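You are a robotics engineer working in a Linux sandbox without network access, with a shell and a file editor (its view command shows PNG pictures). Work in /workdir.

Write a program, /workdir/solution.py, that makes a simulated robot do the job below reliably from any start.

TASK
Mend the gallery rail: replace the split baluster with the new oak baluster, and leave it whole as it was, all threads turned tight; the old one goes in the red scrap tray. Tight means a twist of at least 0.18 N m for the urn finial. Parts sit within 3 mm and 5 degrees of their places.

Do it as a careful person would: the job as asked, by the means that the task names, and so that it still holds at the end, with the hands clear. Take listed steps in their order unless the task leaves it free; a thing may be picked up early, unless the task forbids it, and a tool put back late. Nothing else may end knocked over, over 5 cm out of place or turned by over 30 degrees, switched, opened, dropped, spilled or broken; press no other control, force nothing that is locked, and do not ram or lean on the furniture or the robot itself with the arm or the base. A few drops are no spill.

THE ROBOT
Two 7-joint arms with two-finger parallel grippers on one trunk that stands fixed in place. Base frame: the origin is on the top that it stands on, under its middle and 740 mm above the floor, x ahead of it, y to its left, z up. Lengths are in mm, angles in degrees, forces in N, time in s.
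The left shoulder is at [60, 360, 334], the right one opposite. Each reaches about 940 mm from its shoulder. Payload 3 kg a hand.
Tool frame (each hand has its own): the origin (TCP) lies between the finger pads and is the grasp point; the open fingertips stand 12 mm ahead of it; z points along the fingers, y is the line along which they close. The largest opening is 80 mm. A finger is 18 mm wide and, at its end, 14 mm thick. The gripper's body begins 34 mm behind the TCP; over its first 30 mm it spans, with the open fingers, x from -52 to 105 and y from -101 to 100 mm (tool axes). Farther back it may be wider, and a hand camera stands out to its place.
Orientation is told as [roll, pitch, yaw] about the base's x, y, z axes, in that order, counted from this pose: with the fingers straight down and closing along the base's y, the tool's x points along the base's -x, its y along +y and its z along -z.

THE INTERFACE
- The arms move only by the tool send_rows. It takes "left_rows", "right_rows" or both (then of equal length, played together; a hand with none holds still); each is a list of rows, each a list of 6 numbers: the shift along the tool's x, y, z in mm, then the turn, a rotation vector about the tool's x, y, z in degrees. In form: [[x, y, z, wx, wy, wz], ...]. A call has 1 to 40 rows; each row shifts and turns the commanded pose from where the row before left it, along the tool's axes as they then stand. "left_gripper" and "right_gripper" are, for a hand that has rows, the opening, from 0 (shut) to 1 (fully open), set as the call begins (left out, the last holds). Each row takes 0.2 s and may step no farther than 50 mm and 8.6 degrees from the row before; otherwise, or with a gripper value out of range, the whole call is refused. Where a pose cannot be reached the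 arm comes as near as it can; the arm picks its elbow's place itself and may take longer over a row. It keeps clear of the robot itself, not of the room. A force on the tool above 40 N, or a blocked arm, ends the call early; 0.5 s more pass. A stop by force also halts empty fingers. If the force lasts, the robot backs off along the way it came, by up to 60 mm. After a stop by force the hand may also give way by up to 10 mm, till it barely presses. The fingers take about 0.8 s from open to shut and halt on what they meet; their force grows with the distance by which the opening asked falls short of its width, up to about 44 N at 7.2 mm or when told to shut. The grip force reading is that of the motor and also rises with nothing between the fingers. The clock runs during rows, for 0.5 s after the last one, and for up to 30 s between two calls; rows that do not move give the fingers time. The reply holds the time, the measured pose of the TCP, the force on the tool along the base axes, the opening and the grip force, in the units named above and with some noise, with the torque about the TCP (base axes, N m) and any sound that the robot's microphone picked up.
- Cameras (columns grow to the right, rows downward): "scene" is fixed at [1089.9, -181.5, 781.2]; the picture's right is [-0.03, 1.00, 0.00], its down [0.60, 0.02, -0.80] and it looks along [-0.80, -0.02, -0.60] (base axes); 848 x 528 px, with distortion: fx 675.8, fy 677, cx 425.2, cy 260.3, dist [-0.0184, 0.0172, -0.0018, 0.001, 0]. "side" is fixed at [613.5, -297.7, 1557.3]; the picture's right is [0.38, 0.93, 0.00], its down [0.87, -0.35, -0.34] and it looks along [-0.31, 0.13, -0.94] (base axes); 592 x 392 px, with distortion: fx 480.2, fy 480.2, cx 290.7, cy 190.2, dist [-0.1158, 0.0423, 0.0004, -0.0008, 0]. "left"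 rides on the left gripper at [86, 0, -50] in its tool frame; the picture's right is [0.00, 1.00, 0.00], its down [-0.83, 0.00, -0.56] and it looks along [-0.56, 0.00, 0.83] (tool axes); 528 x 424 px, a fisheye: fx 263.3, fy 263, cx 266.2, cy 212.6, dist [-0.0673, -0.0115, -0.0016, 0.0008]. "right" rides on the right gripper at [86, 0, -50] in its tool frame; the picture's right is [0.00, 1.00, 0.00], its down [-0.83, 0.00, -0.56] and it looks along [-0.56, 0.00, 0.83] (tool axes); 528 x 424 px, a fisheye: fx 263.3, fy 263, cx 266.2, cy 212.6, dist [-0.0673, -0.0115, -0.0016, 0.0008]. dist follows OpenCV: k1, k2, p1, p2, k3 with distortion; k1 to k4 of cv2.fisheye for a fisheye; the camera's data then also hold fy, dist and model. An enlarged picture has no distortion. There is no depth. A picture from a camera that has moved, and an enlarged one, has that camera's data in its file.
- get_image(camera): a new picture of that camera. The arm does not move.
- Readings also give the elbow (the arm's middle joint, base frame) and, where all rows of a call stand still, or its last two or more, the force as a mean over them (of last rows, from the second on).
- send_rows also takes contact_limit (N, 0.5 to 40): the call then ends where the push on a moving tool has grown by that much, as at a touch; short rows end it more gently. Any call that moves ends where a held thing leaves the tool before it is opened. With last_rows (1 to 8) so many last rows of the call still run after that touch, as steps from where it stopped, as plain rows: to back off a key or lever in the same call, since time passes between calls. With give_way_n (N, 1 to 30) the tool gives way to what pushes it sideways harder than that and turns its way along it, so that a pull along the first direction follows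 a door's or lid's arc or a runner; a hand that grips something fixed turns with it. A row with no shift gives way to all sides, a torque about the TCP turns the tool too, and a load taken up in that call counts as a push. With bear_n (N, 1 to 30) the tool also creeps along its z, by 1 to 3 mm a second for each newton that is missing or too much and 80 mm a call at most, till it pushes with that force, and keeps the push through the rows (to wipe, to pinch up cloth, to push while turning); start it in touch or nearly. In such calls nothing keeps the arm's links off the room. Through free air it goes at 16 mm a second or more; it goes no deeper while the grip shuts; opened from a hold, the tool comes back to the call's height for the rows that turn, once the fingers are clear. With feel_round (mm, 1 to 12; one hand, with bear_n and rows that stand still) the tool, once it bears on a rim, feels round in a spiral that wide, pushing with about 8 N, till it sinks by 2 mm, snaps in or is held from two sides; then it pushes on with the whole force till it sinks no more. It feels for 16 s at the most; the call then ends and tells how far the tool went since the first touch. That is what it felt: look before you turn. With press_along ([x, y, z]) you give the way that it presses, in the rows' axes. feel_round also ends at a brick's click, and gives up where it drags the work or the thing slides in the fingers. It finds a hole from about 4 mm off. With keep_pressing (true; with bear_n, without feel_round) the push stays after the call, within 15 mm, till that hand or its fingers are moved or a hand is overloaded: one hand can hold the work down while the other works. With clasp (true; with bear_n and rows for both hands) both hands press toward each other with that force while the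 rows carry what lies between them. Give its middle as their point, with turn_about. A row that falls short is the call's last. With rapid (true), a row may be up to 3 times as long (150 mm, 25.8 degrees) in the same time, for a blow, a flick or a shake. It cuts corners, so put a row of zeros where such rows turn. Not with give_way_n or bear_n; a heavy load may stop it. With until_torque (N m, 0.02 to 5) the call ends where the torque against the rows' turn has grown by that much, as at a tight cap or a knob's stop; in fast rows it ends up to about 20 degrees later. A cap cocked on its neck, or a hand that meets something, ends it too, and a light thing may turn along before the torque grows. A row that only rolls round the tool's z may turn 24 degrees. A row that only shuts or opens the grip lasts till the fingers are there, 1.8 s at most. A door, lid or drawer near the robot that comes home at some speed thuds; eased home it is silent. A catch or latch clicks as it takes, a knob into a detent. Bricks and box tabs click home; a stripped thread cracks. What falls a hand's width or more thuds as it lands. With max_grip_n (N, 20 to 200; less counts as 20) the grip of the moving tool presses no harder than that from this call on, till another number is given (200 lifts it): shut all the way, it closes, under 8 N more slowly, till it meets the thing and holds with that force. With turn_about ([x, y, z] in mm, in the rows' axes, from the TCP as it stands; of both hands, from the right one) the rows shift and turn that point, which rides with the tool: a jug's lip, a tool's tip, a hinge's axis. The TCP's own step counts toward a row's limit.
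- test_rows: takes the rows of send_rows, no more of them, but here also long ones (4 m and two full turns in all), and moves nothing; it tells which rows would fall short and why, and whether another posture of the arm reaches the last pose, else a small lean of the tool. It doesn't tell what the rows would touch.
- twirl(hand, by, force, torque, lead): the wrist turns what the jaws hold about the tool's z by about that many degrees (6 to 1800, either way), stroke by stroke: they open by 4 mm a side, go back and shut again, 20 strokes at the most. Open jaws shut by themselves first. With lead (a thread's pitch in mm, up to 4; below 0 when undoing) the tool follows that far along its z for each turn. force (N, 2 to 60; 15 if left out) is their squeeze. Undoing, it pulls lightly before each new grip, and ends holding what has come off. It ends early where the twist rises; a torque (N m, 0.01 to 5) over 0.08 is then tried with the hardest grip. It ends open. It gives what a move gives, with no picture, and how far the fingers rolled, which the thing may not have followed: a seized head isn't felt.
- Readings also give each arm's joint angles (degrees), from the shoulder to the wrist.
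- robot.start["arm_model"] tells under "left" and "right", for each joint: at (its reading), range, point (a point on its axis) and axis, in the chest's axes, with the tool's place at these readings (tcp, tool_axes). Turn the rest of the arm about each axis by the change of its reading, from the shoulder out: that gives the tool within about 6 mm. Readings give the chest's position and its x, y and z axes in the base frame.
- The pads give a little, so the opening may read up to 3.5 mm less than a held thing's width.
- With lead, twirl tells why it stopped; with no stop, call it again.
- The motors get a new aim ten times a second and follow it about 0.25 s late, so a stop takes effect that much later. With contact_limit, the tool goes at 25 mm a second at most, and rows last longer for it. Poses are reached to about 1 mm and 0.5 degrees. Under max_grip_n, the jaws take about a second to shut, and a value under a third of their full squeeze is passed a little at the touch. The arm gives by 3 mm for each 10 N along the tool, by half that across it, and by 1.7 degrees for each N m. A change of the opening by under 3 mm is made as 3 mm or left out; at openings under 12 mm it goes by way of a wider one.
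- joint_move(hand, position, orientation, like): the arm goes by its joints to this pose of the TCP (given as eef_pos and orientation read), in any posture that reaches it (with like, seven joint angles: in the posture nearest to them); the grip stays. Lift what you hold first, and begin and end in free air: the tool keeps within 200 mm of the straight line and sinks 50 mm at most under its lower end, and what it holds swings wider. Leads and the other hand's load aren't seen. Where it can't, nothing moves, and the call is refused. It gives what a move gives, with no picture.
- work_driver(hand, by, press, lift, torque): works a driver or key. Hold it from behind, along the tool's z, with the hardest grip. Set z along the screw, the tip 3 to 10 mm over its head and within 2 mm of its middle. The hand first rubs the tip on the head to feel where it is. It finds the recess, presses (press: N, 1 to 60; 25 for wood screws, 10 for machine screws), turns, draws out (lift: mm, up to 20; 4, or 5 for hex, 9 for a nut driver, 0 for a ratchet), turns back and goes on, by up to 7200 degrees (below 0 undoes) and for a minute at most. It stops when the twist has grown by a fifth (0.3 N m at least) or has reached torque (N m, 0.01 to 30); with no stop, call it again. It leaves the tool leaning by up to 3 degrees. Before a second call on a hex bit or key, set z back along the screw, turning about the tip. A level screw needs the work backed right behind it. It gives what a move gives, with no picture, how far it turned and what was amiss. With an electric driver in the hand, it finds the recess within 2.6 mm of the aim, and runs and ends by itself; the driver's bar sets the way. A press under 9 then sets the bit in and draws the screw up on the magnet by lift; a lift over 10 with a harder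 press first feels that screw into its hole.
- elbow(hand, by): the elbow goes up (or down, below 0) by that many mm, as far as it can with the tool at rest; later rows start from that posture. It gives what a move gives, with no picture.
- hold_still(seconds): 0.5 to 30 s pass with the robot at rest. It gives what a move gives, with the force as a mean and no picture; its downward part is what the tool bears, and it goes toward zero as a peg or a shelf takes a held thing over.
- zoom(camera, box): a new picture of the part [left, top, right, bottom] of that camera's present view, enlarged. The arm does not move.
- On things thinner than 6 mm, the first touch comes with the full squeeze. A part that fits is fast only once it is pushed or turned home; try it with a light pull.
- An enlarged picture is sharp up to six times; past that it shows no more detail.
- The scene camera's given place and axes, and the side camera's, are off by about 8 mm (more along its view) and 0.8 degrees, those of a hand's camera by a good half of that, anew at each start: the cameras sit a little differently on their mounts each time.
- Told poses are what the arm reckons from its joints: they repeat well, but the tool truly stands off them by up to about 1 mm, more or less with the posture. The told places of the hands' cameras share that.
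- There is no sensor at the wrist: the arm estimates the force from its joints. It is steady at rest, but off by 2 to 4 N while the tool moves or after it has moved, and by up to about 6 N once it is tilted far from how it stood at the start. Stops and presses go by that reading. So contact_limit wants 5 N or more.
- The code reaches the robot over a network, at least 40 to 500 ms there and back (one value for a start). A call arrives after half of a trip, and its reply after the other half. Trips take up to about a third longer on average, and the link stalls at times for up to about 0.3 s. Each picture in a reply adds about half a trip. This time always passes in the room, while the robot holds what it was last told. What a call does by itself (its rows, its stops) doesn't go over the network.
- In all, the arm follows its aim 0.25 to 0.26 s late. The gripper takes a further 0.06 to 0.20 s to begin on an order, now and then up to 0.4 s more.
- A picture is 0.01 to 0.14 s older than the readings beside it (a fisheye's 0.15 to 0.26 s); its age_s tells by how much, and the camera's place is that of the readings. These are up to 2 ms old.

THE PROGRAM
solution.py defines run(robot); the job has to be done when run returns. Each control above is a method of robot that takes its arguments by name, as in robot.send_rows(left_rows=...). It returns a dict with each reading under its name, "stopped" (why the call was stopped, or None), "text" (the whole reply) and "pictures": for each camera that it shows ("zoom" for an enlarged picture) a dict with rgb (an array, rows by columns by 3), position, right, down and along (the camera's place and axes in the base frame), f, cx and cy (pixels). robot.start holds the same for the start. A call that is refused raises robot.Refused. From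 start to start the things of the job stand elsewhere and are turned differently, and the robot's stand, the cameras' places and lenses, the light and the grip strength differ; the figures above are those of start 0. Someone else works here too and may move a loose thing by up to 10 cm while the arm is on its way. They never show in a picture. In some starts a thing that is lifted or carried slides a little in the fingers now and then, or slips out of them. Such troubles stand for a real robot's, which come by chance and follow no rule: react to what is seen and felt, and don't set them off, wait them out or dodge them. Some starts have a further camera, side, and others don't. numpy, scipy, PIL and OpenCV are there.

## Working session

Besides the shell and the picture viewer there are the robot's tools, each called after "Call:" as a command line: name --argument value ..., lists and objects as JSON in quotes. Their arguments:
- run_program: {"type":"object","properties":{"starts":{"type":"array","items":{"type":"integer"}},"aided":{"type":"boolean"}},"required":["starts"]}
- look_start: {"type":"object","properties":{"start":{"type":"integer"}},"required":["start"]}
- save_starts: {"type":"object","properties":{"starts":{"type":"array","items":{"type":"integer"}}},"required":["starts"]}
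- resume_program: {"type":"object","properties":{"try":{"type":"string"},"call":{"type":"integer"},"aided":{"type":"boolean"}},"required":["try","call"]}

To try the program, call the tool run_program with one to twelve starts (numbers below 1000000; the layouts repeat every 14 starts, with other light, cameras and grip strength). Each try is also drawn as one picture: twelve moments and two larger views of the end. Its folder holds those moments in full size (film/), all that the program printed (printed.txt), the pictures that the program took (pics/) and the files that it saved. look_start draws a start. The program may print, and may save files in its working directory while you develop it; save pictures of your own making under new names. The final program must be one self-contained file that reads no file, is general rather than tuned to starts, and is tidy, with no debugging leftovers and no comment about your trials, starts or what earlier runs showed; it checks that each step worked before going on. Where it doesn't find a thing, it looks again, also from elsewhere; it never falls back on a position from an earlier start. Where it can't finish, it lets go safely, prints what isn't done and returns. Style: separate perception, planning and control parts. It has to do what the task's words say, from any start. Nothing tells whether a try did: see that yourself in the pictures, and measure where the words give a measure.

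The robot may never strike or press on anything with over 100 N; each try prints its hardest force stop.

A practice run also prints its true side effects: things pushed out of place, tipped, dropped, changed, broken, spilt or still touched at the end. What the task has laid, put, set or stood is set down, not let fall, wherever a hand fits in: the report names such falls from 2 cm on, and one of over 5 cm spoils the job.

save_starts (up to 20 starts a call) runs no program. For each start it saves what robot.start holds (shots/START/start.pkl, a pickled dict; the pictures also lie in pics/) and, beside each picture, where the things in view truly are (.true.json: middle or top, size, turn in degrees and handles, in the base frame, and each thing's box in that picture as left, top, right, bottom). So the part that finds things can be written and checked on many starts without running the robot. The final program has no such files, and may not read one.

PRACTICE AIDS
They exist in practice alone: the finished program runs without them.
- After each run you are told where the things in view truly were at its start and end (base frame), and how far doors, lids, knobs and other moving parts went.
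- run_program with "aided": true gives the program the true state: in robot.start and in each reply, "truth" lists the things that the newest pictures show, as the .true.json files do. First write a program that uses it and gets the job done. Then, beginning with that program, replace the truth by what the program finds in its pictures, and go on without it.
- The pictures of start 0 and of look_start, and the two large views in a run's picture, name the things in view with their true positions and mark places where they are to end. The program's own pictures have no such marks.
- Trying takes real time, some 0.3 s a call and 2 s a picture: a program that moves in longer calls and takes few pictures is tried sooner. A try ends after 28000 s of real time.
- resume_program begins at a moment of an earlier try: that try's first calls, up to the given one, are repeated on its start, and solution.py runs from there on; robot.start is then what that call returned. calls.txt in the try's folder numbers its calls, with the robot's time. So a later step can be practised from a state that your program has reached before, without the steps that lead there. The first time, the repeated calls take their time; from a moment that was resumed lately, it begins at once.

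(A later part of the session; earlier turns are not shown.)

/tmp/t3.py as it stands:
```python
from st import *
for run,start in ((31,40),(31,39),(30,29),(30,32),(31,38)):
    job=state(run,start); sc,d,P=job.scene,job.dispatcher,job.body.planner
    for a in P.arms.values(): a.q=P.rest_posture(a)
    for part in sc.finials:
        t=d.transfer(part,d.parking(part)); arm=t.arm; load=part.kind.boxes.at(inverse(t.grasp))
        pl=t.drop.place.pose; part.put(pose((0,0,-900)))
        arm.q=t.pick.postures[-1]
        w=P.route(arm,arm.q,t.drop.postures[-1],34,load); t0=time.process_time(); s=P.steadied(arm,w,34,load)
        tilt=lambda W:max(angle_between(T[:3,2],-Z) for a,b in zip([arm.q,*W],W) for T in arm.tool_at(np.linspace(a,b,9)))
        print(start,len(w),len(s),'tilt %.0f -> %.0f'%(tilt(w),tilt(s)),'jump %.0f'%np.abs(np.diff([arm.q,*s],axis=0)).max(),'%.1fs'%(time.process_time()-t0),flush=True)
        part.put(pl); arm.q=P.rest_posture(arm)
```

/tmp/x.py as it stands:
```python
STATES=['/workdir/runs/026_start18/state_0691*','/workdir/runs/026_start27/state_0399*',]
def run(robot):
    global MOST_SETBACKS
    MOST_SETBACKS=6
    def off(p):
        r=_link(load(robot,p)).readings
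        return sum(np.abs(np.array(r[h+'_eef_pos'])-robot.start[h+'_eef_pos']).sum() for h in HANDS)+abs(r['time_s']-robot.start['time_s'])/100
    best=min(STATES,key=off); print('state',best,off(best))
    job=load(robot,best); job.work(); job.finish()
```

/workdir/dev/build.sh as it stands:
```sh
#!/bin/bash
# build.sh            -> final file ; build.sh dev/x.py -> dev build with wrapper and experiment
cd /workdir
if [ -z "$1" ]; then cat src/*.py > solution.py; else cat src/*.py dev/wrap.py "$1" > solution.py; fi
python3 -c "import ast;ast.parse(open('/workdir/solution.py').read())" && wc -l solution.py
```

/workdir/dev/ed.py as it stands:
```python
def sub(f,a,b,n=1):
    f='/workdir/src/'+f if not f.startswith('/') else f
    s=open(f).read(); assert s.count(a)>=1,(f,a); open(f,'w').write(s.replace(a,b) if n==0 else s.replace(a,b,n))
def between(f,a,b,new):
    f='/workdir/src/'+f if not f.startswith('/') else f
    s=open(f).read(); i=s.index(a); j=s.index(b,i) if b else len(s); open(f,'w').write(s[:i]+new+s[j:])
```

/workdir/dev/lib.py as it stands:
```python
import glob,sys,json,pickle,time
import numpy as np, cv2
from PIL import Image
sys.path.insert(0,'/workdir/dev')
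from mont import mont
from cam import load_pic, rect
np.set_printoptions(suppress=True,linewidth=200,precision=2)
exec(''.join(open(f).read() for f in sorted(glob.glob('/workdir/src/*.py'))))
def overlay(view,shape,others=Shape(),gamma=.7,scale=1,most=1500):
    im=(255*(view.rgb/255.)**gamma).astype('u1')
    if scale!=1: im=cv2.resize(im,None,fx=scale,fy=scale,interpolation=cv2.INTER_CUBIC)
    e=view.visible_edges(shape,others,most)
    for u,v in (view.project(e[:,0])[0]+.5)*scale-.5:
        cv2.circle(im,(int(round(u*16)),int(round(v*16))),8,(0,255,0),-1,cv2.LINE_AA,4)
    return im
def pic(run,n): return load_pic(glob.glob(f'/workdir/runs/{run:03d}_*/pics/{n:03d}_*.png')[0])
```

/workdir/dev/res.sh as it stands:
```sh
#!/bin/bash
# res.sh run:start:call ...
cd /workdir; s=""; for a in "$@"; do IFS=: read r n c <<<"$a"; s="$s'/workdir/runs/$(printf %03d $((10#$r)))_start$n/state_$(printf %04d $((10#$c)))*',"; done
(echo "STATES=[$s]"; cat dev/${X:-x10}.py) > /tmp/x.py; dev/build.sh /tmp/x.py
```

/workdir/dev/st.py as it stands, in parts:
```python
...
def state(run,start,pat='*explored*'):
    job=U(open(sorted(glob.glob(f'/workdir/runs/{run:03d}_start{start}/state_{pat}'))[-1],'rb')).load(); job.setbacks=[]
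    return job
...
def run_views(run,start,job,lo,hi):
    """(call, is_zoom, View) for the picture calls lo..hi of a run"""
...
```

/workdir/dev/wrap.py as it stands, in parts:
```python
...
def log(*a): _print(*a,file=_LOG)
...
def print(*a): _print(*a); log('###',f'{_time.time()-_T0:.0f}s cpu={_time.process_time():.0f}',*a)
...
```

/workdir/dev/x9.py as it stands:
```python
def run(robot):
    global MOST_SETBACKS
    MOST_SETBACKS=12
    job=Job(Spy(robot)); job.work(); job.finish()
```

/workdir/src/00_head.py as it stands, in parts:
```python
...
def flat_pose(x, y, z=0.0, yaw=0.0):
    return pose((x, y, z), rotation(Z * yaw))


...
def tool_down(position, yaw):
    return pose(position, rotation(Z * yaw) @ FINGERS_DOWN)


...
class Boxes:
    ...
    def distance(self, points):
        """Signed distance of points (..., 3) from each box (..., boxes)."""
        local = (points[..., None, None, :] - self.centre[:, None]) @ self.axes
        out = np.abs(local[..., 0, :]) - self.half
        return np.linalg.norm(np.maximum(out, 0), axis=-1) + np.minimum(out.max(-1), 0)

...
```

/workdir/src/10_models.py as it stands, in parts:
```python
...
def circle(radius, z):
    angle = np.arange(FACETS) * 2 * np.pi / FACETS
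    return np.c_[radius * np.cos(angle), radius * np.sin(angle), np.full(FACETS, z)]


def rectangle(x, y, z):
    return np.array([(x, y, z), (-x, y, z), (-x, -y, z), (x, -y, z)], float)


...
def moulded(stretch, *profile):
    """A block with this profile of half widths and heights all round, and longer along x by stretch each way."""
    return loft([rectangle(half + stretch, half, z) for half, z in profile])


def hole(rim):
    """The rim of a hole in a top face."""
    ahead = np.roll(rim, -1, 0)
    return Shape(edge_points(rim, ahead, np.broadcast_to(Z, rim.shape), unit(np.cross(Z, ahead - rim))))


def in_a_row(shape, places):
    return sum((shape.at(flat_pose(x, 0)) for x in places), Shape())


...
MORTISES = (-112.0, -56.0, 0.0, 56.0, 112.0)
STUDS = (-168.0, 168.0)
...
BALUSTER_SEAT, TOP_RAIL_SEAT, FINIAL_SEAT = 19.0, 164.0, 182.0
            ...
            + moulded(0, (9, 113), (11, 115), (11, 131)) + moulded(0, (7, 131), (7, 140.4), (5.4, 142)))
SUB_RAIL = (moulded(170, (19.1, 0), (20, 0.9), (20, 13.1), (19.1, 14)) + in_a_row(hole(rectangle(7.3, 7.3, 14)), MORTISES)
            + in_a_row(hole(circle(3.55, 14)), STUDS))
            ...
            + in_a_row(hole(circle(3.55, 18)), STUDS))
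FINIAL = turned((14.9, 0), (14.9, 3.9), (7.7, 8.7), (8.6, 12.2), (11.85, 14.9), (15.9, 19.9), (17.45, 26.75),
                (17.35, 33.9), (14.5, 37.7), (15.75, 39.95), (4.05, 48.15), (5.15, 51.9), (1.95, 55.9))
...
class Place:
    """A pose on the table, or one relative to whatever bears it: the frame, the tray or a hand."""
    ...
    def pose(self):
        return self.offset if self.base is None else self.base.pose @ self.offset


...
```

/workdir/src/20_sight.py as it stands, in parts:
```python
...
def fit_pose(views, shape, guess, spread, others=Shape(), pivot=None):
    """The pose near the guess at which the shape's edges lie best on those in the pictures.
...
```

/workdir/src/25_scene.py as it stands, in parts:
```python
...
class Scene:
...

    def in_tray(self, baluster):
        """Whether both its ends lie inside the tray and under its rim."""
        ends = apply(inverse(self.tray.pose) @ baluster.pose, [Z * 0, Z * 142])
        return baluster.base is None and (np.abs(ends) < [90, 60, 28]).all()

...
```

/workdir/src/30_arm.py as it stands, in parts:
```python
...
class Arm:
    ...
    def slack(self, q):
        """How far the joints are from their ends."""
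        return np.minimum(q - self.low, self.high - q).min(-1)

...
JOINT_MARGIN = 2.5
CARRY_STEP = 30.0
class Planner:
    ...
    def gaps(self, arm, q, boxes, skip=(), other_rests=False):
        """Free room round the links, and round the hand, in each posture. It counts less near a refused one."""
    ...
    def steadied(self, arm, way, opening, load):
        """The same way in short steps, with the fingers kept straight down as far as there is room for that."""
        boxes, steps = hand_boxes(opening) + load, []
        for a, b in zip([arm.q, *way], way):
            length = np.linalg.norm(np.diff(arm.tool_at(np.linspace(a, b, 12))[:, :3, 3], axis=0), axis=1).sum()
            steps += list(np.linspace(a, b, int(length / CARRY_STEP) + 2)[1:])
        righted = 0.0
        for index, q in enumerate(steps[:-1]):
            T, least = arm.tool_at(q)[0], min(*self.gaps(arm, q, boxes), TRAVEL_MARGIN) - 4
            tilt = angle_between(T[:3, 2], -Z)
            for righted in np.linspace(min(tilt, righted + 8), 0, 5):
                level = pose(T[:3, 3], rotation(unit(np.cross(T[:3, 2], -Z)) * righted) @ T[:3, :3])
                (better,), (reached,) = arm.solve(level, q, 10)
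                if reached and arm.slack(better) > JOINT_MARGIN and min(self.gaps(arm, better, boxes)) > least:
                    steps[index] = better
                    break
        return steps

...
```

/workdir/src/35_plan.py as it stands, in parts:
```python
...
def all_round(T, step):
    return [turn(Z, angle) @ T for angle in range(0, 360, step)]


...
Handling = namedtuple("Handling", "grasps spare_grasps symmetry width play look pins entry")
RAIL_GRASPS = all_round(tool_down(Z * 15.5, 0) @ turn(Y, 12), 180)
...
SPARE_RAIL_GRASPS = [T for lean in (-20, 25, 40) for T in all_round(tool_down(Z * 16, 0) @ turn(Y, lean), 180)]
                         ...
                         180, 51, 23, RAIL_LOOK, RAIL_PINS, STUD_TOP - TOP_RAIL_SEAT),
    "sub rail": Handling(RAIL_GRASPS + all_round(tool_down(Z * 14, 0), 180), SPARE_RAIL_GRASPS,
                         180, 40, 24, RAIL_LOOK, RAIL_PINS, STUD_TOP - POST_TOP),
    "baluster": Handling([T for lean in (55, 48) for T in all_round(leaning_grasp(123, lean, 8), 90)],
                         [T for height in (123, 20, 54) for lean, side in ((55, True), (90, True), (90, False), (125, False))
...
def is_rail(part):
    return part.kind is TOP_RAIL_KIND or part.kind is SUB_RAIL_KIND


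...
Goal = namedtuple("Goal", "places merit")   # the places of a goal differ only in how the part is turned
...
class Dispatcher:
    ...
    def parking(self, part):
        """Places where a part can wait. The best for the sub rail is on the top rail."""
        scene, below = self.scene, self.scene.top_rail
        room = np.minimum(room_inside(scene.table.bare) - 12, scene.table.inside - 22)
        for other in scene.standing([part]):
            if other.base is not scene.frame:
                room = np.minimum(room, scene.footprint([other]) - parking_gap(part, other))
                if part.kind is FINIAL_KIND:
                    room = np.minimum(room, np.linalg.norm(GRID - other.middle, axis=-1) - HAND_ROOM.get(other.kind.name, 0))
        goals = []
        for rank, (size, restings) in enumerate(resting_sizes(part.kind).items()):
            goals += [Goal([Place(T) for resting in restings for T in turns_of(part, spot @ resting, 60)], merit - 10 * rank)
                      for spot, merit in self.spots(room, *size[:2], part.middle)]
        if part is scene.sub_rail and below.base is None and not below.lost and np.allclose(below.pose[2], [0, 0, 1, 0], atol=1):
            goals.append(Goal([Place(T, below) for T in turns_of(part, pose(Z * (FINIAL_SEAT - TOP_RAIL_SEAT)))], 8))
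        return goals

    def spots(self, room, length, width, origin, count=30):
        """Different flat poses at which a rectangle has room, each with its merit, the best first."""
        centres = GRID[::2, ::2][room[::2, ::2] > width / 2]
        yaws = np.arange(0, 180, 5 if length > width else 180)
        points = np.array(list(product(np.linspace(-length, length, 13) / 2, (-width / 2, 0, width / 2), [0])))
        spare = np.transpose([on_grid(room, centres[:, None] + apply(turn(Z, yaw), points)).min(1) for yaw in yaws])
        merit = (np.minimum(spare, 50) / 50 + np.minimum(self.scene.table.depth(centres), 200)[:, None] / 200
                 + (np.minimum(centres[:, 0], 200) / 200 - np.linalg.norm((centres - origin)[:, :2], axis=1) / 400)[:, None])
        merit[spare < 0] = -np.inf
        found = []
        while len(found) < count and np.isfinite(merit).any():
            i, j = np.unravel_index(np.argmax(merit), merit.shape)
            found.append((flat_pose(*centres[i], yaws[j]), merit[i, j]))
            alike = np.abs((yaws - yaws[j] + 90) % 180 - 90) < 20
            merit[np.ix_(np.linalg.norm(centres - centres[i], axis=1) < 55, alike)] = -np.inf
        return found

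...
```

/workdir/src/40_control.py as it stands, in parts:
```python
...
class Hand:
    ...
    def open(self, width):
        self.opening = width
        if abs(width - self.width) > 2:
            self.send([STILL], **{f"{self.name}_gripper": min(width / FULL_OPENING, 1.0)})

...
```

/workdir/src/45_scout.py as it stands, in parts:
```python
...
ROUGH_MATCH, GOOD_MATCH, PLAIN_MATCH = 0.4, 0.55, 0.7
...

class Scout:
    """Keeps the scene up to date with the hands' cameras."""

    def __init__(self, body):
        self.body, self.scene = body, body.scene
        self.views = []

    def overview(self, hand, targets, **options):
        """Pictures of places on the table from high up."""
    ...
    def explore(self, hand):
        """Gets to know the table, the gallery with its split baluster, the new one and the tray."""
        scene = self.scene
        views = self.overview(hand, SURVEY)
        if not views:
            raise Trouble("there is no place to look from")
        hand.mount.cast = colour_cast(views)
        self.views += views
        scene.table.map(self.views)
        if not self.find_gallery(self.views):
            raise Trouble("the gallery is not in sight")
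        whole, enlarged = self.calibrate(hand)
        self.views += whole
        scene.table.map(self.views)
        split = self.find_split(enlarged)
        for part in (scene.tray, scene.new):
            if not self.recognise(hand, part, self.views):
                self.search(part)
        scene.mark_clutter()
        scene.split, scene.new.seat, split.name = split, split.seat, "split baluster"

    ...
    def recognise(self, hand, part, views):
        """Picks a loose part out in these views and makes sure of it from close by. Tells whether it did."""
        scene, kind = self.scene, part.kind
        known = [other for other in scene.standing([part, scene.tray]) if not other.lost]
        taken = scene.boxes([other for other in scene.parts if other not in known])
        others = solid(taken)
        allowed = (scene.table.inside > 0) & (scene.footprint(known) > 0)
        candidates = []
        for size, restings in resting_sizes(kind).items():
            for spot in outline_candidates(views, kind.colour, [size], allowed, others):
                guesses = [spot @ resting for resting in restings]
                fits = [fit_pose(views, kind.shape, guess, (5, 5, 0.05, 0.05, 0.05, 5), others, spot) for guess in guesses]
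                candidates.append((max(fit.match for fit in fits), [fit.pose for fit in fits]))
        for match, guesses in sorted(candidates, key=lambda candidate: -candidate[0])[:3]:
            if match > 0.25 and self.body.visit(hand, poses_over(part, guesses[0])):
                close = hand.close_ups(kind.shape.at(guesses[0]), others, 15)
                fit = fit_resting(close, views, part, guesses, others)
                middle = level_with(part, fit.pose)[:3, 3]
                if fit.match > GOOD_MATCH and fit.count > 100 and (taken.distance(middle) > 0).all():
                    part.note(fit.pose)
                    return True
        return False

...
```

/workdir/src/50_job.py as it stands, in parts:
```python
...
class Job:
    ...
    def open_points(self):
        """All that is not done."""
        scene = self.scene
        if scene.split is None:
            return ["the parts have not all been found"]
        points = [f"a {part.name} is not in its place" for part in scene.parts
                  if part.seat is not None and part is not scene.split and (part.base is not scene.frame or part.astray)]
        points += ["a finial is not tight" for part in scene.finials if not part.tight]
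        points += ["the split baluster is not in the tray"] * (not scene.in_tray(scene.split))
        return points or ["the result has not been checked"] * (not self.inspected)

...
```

```bash
cd /workdir/dev; cat > /tmp/e.py <<'E'
from ed import *
between('10_models.py','SUB_RAIL = (','FINIAL = turned','''HOLES = {"sub rail": in_a_row(hole(rectangle(7.3, 7.3, 14)), MORTISES) + in_a_row(hole(circle(3.55, 14)), STUDS),
         "top rail": in_a_row(hole(circle(3.55, 18)), STUDS)}
SUB_RAIL = moulded(170, (19.1, 0), (20, 0.9), (20, 13.1), (19.1, 14)) + HOLES["sub rail"]
TOP_RAIL = moulded(171.5, (23, 0), (25.55, 2.6), (25.6, 12), (23.3, 16.2), (20.6, 18)) + HOLES["top rail"]
''')
sub('25_scene.py','    def in_tray(self','''    def stacked(self, part):
        """The places for the sub rail on the top rail, while that lies flat on the table."""
        below = self.top_rail
        if part is not self.sub_rail or below.base or below.lost or not np.allclose(below.pose[2], [0, 0, 1, 0], atol=1):
            return []
        return [Place(flat_pose(0, 0, FINIAL_SEAT - TOP_RAIL_SEAT, yaw), below) for yaw in (0, 180)]

    def in_tray(self''')
sub('35_plan.py','scene, below = self.scene, self.scene.top_rail\n        room','scene = self.scene\n        room')
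between('35_plan.py','        if part is scene.sub_rail and below','    def spots','''        return goals + [Goal(scene.stacked(part), 8)] * bool(scene.stacked(part))

''')
sub('45_scout.py','''        for match, guesses in sorted(candidates''','''        for place in scene.stacked(part)[:1]:
            fit = fit_pose(views, kind.shape, place.pose, (15, 10, 0.05, 0.05, 0.05, 5), others)
            candidates.append((fit.match, [fit.pose]))
        for match, guesses in sorted(candidates''')
sub('45_scout.py','''                if fit.match > GOOD_MATCH and fit.count > 100 and (taken.distance(middle) > 0).all():
''','''                if (fit.match > GOOD_MATCH and fit.count > 100 and (taken.distance(middle) > 0).all()
                        and shows_its_holes(close, part, fit.pose, others)):
''')
sub('45_scout.py','class Scout:','''def shows_its_holes(views, part, T, others):
    """Whether a rail's holes are where a fit puts them: its long edges alone also fit a little way along."""
    return not is_rail(part) or fit_pose(views, HOLES[part.kind.name], T, (1, 1, 0.05, 0.05, 0.05, 0.3), others).match > ROUGH_MATCH


class Scout:''')
sub('30_arm.py','int(length / CARRY_STEP) + 2','int(max(length / CARRY_STEP, np.abs(b - a).max() / 20)) + 2')
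E
PYTHONPATH=. python3 /tmp/e.py; cat > /tmp/v4.py <<'E'
from st import *
import re
for run,start in ((30,28),(30,29),(30,30),(30,31),(30,32),(30,33),(30,34),(31,35),(31,36),(31,38),(31,41)):
    p=os.path.basename(glob.glob(f'/workdir/runs/{run:03d}_start{start}/state*fit-the-top-rail*')[0]); n=int(p[6:10])
    L=[l for l in open(f'/workdir/runs/{run:03d}_start{start}/log.txt') if re.match(r'#\d+ \S+ get_image',l) and int(l[1:].split()[0])>n]
    k=int(L[1][1:].split()[0]); j=state(run,start,p[6:]); close=[v for n,z,v in run_views(run,start,j,k,k+3) if z]
    T=fit_pose(close,TOP_RAIL,j.scene.top_rail.pose,(3,3,.05,.05,.05,2)).pose
    print(start,' '.join('%.2f/%d'%fit_pose(close,HOLES['top rail'],T@flat_pose(dx,0),(1,1,.05,.05,.05,.3))[1:3] for dx in (0,8,20,-30)))
E
OMP_NUM_THREADS=1 PYTHONPATH=.:$PYTHONPATH python3 /tmp/v4.py;  OMP_NUM_THREADS=1 PYTHONPATH=.:$PYTHONPATH python3 /tmp/t3.py | sed -n 3,4p
```

```text
28 0.65/46 0.21/46 0.10/45 0.11/47
29 0.85/46 0.21/46 0.09/46 0.11/47
30 0.81/46 0.25/46 0.12/44 0.12/47
31 0.77/46 0.19/46 0.10/46 0.11/47
32 0.83/46 0.24/46 0.10/44 0.11/47
33 0.74/46 0.25/46 0.06/46 0.12/45
34 0.82/46 0.22/46 0.12/44 0.11/47
35 0.87/46 0.26/46 0.11/44 0.11/47
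36 0.79/46 0.24/46 0.07/47 0.10/45
38 0.85/46 0.24/46 0.09/44 0.11/47
41 0.84/46 0.26/46 0.12/45 0.13/47
39 5 13 tilt 9 -> 1 jump 14 0.1s
39 3 22 tilt 30 -> 23 jump 132 0.2s
```

```bash
cd /workdir/dev; sed -i 's/^for run,start in .*/for run,start in ((31,39),):/; s/^        part.put(pl);/        if np.abs(np.diff([arm.q,*s],axis=0)).max()>50: print(np.array([arm.q,*w]).round()); print(np.c_[np.array(s),arm.tool_at(s)[:,:3,3],[angle_between(T[:3,2],-Z) for T in arm.tool_at(s)]].round())\n        part.put(pl);/' /tmp/t3.py; OMP_NUM_THREADS=1 PYTHONPATH=.:$PYTHONPATH python3 /tmp/t3.py
```

```text
39 5 13 tilt 9 -> 1 jump 14 0.0s
39 3 22 tilt 30 -> 23 jump 132 0.2s
[[  51.   -3.   21.  135.    1.   48.  -44.]
 [  66.  -26.  -28.  160.  -50.   34.  -47.]
 [  76.  -13.  -43.  158.  -84.   14.  -33.]
 [  66.   14.  -64.  151. -150.  -26.    6.]]
[[  52.   -5.   15.  137.    2.   48.  -49.  249.   87.  252.    0.]
 [  54.   -6.    8.  138.    1.   48.  -53.  277.   64.  256.    0.]
 [  57.   -8.    2.  140.    0.   49.  -57.  302.   40.  259.    0.]
 [  60.  -10.   -5.  141.   -1.   49.  -61.  323.   17.  262.    0.]
 [  63.  -11.  -11.  142.   -3.   49.  -64.  341.   -7.  264.    0.]
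 [  66.  -13.  -18.  144.   -5.   49.  -67.  355.  -30.  264.    0.]
 [  69.  -15.  -24.  145.   -8.   49.  -69.  366.  -52.  262.    0.]
 [  72.  -18.  -30.  147.  -11.   49.  -71.  373.  -73.  258.    0.]
 [  75.  -20.  -35.  149.  -15.   49.  -72.  376.  -92.  253.    0.]
 [  78.  -23.  -40.  151.  -19.   48.  -73.  376. -108.  245.    0.]
 [  82.  -18.  -44.  150.  -18.   45.  -79.  385.  -96.  232.    0.]
 [  83.  -14.  -44.  149.  -15.   42.  -86.  385.  -86.  216.    0.]
 [  82.  -11.  -41.  151.  -12.   38.  -94.  378.  -80.  197.    0.]
 [  80.   -9.  -41.  152.  -11.   36.  -98.  382.  -92.  185.    0.]
 [  84.   -9.  -48.  154.  -13.   33. -100.  384. -107.  172.    0.]
 [  70.   -7.  -36.  156.   -9.   30. -106.  383. -125.  158.    0.]
 [  24.   -8.   10.  163.    3.   18. -117.  378. -147.  145.    6.]
 [  90.   21.  -72.  144. -129.  -28.    6.  371. -173.  132.   11.]
 [  76.   20.  -59.  141. -142.  -30.   16.  362. -203.  122.    4.]
 [  74.   18.  -61.  145. -142.  -28.    9.  350. -236.  114.    3.]
 [  70.   18.  -62.  147. -145.  -29.    7.  336. -272.  110.    0.]
 [  66.   14.  -64.  151. -150.  -26.    6.  320. -310.  110.    0.]]
```

```bash
cd /workdir/dev; cat > /tmp/e.py <<'E'
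from ed import *
sub('30_arm.py','''                if reached and arm.slack(better) > JOINT_MARGIN and min(self.gaps(arm, better, boxes)) > least:
''','''                if (reached and np.abs(better - q).max() < 30 and arm.slack(better) > JOINT_MARGIN
                        and min(self.gaps(arm, better, boxes)) > least):
''')
E
PYTHONPATH=. python3 /tmp/e.py; sed -i 's/>50: print/>60: print/' /tmp/t3.py; OMP_NUM_THREADS=1 PYTHONPATH=.:$PYTHONPATH python3 /tmp/t3.py | head -3; cd ..; cp -r src /tmp/src_bak5; dev/res.sh 31:39:468 31:37:501; cat dev/x10.py; python3 -m pyflakes solution.py 2>&1 | head
```

```text
39 5 13 tilt 9 -> 1 jump 14 0.1s
39 3 22 tilt 30 -> 26 jump 27 0.1s
2411 solution.py
def run(robot):
    global MOST_SETBACKS
    MOST_SETBACKS=6
    def off(p):
        r=_link(load(robot,p)).readings
        return sum(np.abs(np.array(r[h+'_eef_pos'])-robot.start[h+'_eef_pos']).sum() for h in HANDS)+abs(r['time_s']-robot.start['time_s'])/100
    best=min(STATES,key=off); print('state',best,off(best))
    job=load(robot,best); job.work(); job.finish()
python3.13: No module named pyflakes
```

Call:
resume_program --try "031_start39" --call 468 --aided true

```text
start 39: the program ran to its end; ended at 1637 s after 331 calls; force stops 0; side effects: none; picture: runs/032_start39/film.png
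truly, at the start (base frame, mm): gallery base rail middle [199.0, -58.0, 95.0], turned 84.0 degrees; oak baluster middle [187.0, -170.0, 90.0], turned 84.0 degrees; oak baluster middle [193.0, -114.0, 90.0], turned 84.0 degrees; oak baluster middle [199.0, -58.0, 90.0], turned 84.0 degrees; oak baluster middle [348.0, 144.0, 11.0], turned 100.0 degrees; oak baluster middle [211.0, 53.0, 90.0], turned 84.0 degrees; mortised sub rail middle [199.0, -58.0, 157.0], turned 84.0 degrees; molded top rail middle [199.0, -58.0, 173.0], turned 84.0 degrees; urn finial middle [181.0, -225.0, 209.0], turned 84.0 degrees; urn finial middle [217.0, 109.0, 209.0], turned 84.0 degrees; split baluster middle [205.0, -3.0, 90.0], turned 84.0 degrees; red scrap tray top [220.0, 270.0, 4.0], turned 90.0 degrees
truly, at the end (base frame, mm): gallery base rail middle [199.0, -58.0, 95.0], turned 84.0 degrees; oak baluster middle [187.0, -170.0, 90.0], turned 84.0 degrees; oak baluster middle [193.0, -114.0, 90.0], turned 84.0 degrees; oak baluster middle [199.0, -58.0, 90.0], turned 84.0 degrees; oak baluster middle [205.0, -3.0, 90.0], turned -96.0 degrees; oak baluster middle [211.0, 53.0, 90.0], turned 84.0 degrees; mortised sub rail middle [200.0, -58.0, 157.0], turned 84.0 degrees; molded top rail middle [200.0, -58.0, 173.0], turned 84.0 degrees; urn finial middle [181.0, -225.0, 209.0], turned 85.0 degrees; urn finial middle [217.0, 109.0, 209.0], turned 110.0 degrees; split baluster middle [220.0, 270.0, 15.0], turned -90.0 degrees; red scrap tray top [220.0, 270.0, 4.0], turned 90.0 degrees
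state /workdir/runs/031_start39/state_0468* 0.9050000000000199
Step: fit the top rail
Step: fit the finial
Step: fit the finial
Step: check the result
The gallery rail is mended.
```

Call:
resume_program --try "031_start37" --call 501 --aided true

```text
start 37: the program ran to its end; ended at 854 s after 33 calls; force stops 0; side effects: none; picture: runs/033_start37/film.png
truly, at the start (base frame, mm): gallery base rail middle [121.0, -100.0, 95.0], turned 45.0 degrees; oak baluster middle [42.0, -179.0, 90.0], turned 45.0 degrees; oak baluster middle [81.0, -139.0, 90.0], turned 45.0 degrees; oak baluster middle [121.0, -100.0, 90.0], turned 45.0 degrees; oak baluster middle [383.0, -63.0, 11.0], turned 42.0 degrees; oak baluster middle [200.0, -21.0, 90.0], turned 45.0 degrees; mortised sub rail middle [121.0, -100.0, 157.0], turned 45.0 degrees; molded top rail middle [121.0, -100.0, 173.0], turned 45.0 degrees; urn finial middle [2.0, -219.0, 209.0], turned 45.0 degrees; urn finial middle [240.0, 19.0, 209.0], turned 45.0 degrees; split baluster middle [161.0, -60.0, 90.0], turned 45.0 degrees; red scrap tray top [417.0, 106.0, 4.0], turned 45.0 degrees
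truly, at the end (base frame, mm): gallery base rail middle [122.0, -99.0, 95.0], turned 45.0 degrees; oak baluster middle [43.0, -178.0, 90.0], turned 45.0 degrees; oak baluster middle [82.0, -139.0, 90.0], turned 45.0 degrees; oak baluster middle [122.0, -99.0, 90.0], turned 45.0 degrees; oak baluster middle [161.0, -60.0, 90.0], turned -135.0 degrees; oak baluster middle [201.0, -20.0, 90.0], turned 45.0 degrees; mortised sub rail middle [252.0, 266.0, 25.0], turned 50.0 degrees; molded top rail middle [259.0, 260.0, 9.0], turned 50.0 degrees; urn finial middle [259.0, -231.0, 28.0], turned 118.0 degrees; urn finial middle [479.0, 309.0, 28.0], turned 148.0 degrees; split baluster middle [418.0, 106.0, 15.0], turned -135.0 degrees; red scrap tray top [417.0, 106.0, 4.0], turned 45.0 degrees
state /workdir/runs/031_start37/state_0501* 0.8000000000000256
Step: find the sub rail
Step: fit the sub rail
Setback: no way to move the sub rail
Step: fit the sub rail
Setback: no way to move the sub rail
Step: fit the sub rail
Setback: no way to move the sub rail
Step: fit the sub rail
Setback: no way to move the sub rail
Step: fit the sub rail
Setback: no way to move the sub rail
Not done: a sub rail is not in its place; a top rail is not in its place; a finial is not in its place; a finial is not in its place; a finial is not tight; a finial is not tight.
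```

```bash
cd /workdir/dev; cat > /tmp/e.py <<'E'
from ed import *
sub('35_plan.py','''    "sub rail": Handling(RAIL_GRASPS + all_round(tool_down(Z * 14, 0), 180), SPARE_RAIL_GRASPS,
''','''    "sub rail": Handling(RAIL_GRASPS + all_round(tool_down(Z * 14, 0), 180),
                         SPARE_RAIL_GRASPS + all_round(tool_down(Z * 16.5, 0), 180),
''')
sub('50_job.py','f"a {part.name} is not in its place"','f"{part.name} not in its place"')
sub('50_job.py','"a finial is not tight"','"finial not tight"')
sub('50_job.py','"the split baluster is not in the tray"','"split baluster not in the tray"')
sub('50_job.py','"the parts have not all been found"','"not all parts found"')
sub('50_job.py','"the result has not been checked"','"result not checked"')
E
PYTHONPATH=. python3 /tmp/e.py; cd ..; dev/res.sh 31:37:501; grep -n "sinks\|TROUBLE" runs/032_start39/log.txt | head -3; awk '/contact_limit=6|max_grip_n=30/' runs/032_start39/log.txt | cut -c1-170 | head -12
```

```text
2412 solution.py
#521 406s send_rows r rows=7:[-2.7, -0.1, 12.7, 0.0, 0.0, 0.0] contact_limit=6 t=984.2 p=[199.9,-61.3,195.5] o=[0.3,11.8,84.0] F=[-1.1,1.2,-1.9] M=[-0.11,0.09,0.06] w=50.
#526 412s send_rows r rows=11:[-4.4, -0.1, 21.0, 0.0, 0.0, 0.0] contact_limit=6 t=990.1 p=[199.7,-62.0,179.2] o=[0.3,11.9,84.1] F=[-1.9,1.0,-2.1] M=[-0.03,-0.13,0.13] w=5
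#589 481s send_rows l rows=6:[0.0, 0.0, 11.0, 0.0, 0.0, 0.0] contact_limit=6 t=1098.0 p=[180.2,-227.2,218.6] o=[-0.1,-0.1,-156.0] F=[0.2,0.7,-0.3] M=[-0.07,0.11,-0.04] w=
#637 604s send_rows l rows=2:[0.0, 0.0, 0.0, 0.0, 0.0, 0.0] max_grip_n=30 gripper=0.0 t=1289.2 p=[180.7,-225.4,212.0] o=[-0.1,0.2,-81.0] F=[-0.8,-1.1,1.0] M=[-0.04,0.04,-
#706 659s send_rows r rows=6:[0.0, 0.0, 11.0, 0.0, 0.0, 0.0] contact_limit=6 t=1381.7 p=[217.9,107.5,217.7] o=[0.0,0.2,173.7] F=[-0.2,3.1,0.6] M=[-0.36,0.01,-0.02] w=34.2
#754 765s send_rows r rows=2:[0.0, 0.0, 0.0, 0.0, 0.0, 0.0] max_grip_n=30 gripper=0.0 t=1572.9 p=[216.0,107.5,212.1] o=[0.2,-0.1,-111.6] F=[-2.3,0.9,1.7] M=[-0.07,-0.05,0
```

Call:
resume_program --try "031_start37" --call 501 --aided true

```text
start 37: the program ran to its end; ended at 1924 s after 523 calls; force stops 0; side effects: none; picture: runs/034_start37/film.png
truly, at the start (base frame, mm): gallery base rail middle [121.0, -100.0, 95.0], turned 45.0 degrees; oak baluster middle [42.0, -179.0, 90.0], turned 45.0 degrees; oak baluster middle [81.0, -139.0, 90.0], turned 45.0 degrees; oak baluster middle [121.0, -100.0, 90.0], turned 45.0 degrees; oak baluster middle [383.0, -63.0, 11.0], turned 42.0 degrees; oak baluster middle [200.0, -21.0, 90.0], turned 45.0 degrees; mortised sub rail middle [121.0, -100.0, 157.0], turned 45.0 degrees; molded top rail middle [121.0, -100.0, 173.0], turned 45.0 degrees; urn finial middle [2.0, -219.0, 209.0], turned 45.0 degrees; urn finial middle [240.0, 19.0, 209.0], turned 45.0 degrees; split baluster middle [161.0, -60.0, 90.0], turned 45.0 degrees; red scrap tray top [417.0, 106.0, 4.0], turned 45.0 degrees
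truly, at the end (base frame, mm): gallery base rail middle [124.0, -97.0, 95.0], turned 44.0 degrees; oak baluster middle [44.0, -174.0, 90.0], turned 44.0 degrees; oak baluster middle [84.0, -136.0, 90.0], turned 44.0 degrees; oak baluster middle [124.0, -97.0, 90.0], turned 44.0 degrees; oak baluster middle [164.0, -58.0, 90.0], turned -136.0 degrees; oak baluster middle [205.0, -19.0, 90.0], turned 44.0 degrees; mortised sub rail middle [124.0, -97.0, 157.0], turned 44.0 degrees; molded top rail middle [124.0, -97.0, 173.0], turned 44.0 degrees; urn finial middle [3.0, -213.0, 209.0], turned 128.0 degrees; urn finial middle [245.0, 20.0, 209.0], turned 37.0 degrees; split baluster middle [418.0, 106.0, 15.0], turned -135.0 degrees; red scrap tray top [417.0, 106.0, 4.0], turned 45.0 degrees
state /workdir/runs/031_start37/state_0501* 0.8000000000000256
Step: find the sub rail
Step: fit the sub rail
Setback: the sub rail needed a stopover
Step: fit the sub rail
Step: fit the top rail
Step: fit the finial
Step: fit the finial
Step: check the result
The gallery rail is mended.
```

```bash
cd /workdir; dev/build.sh dev/x9.py; du -sh runs; df -h /workdir | tail -1
```

```text
2407 solution.py
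5.5G	runs
/dev/vda        252G  7.0G   75G   9% /
```

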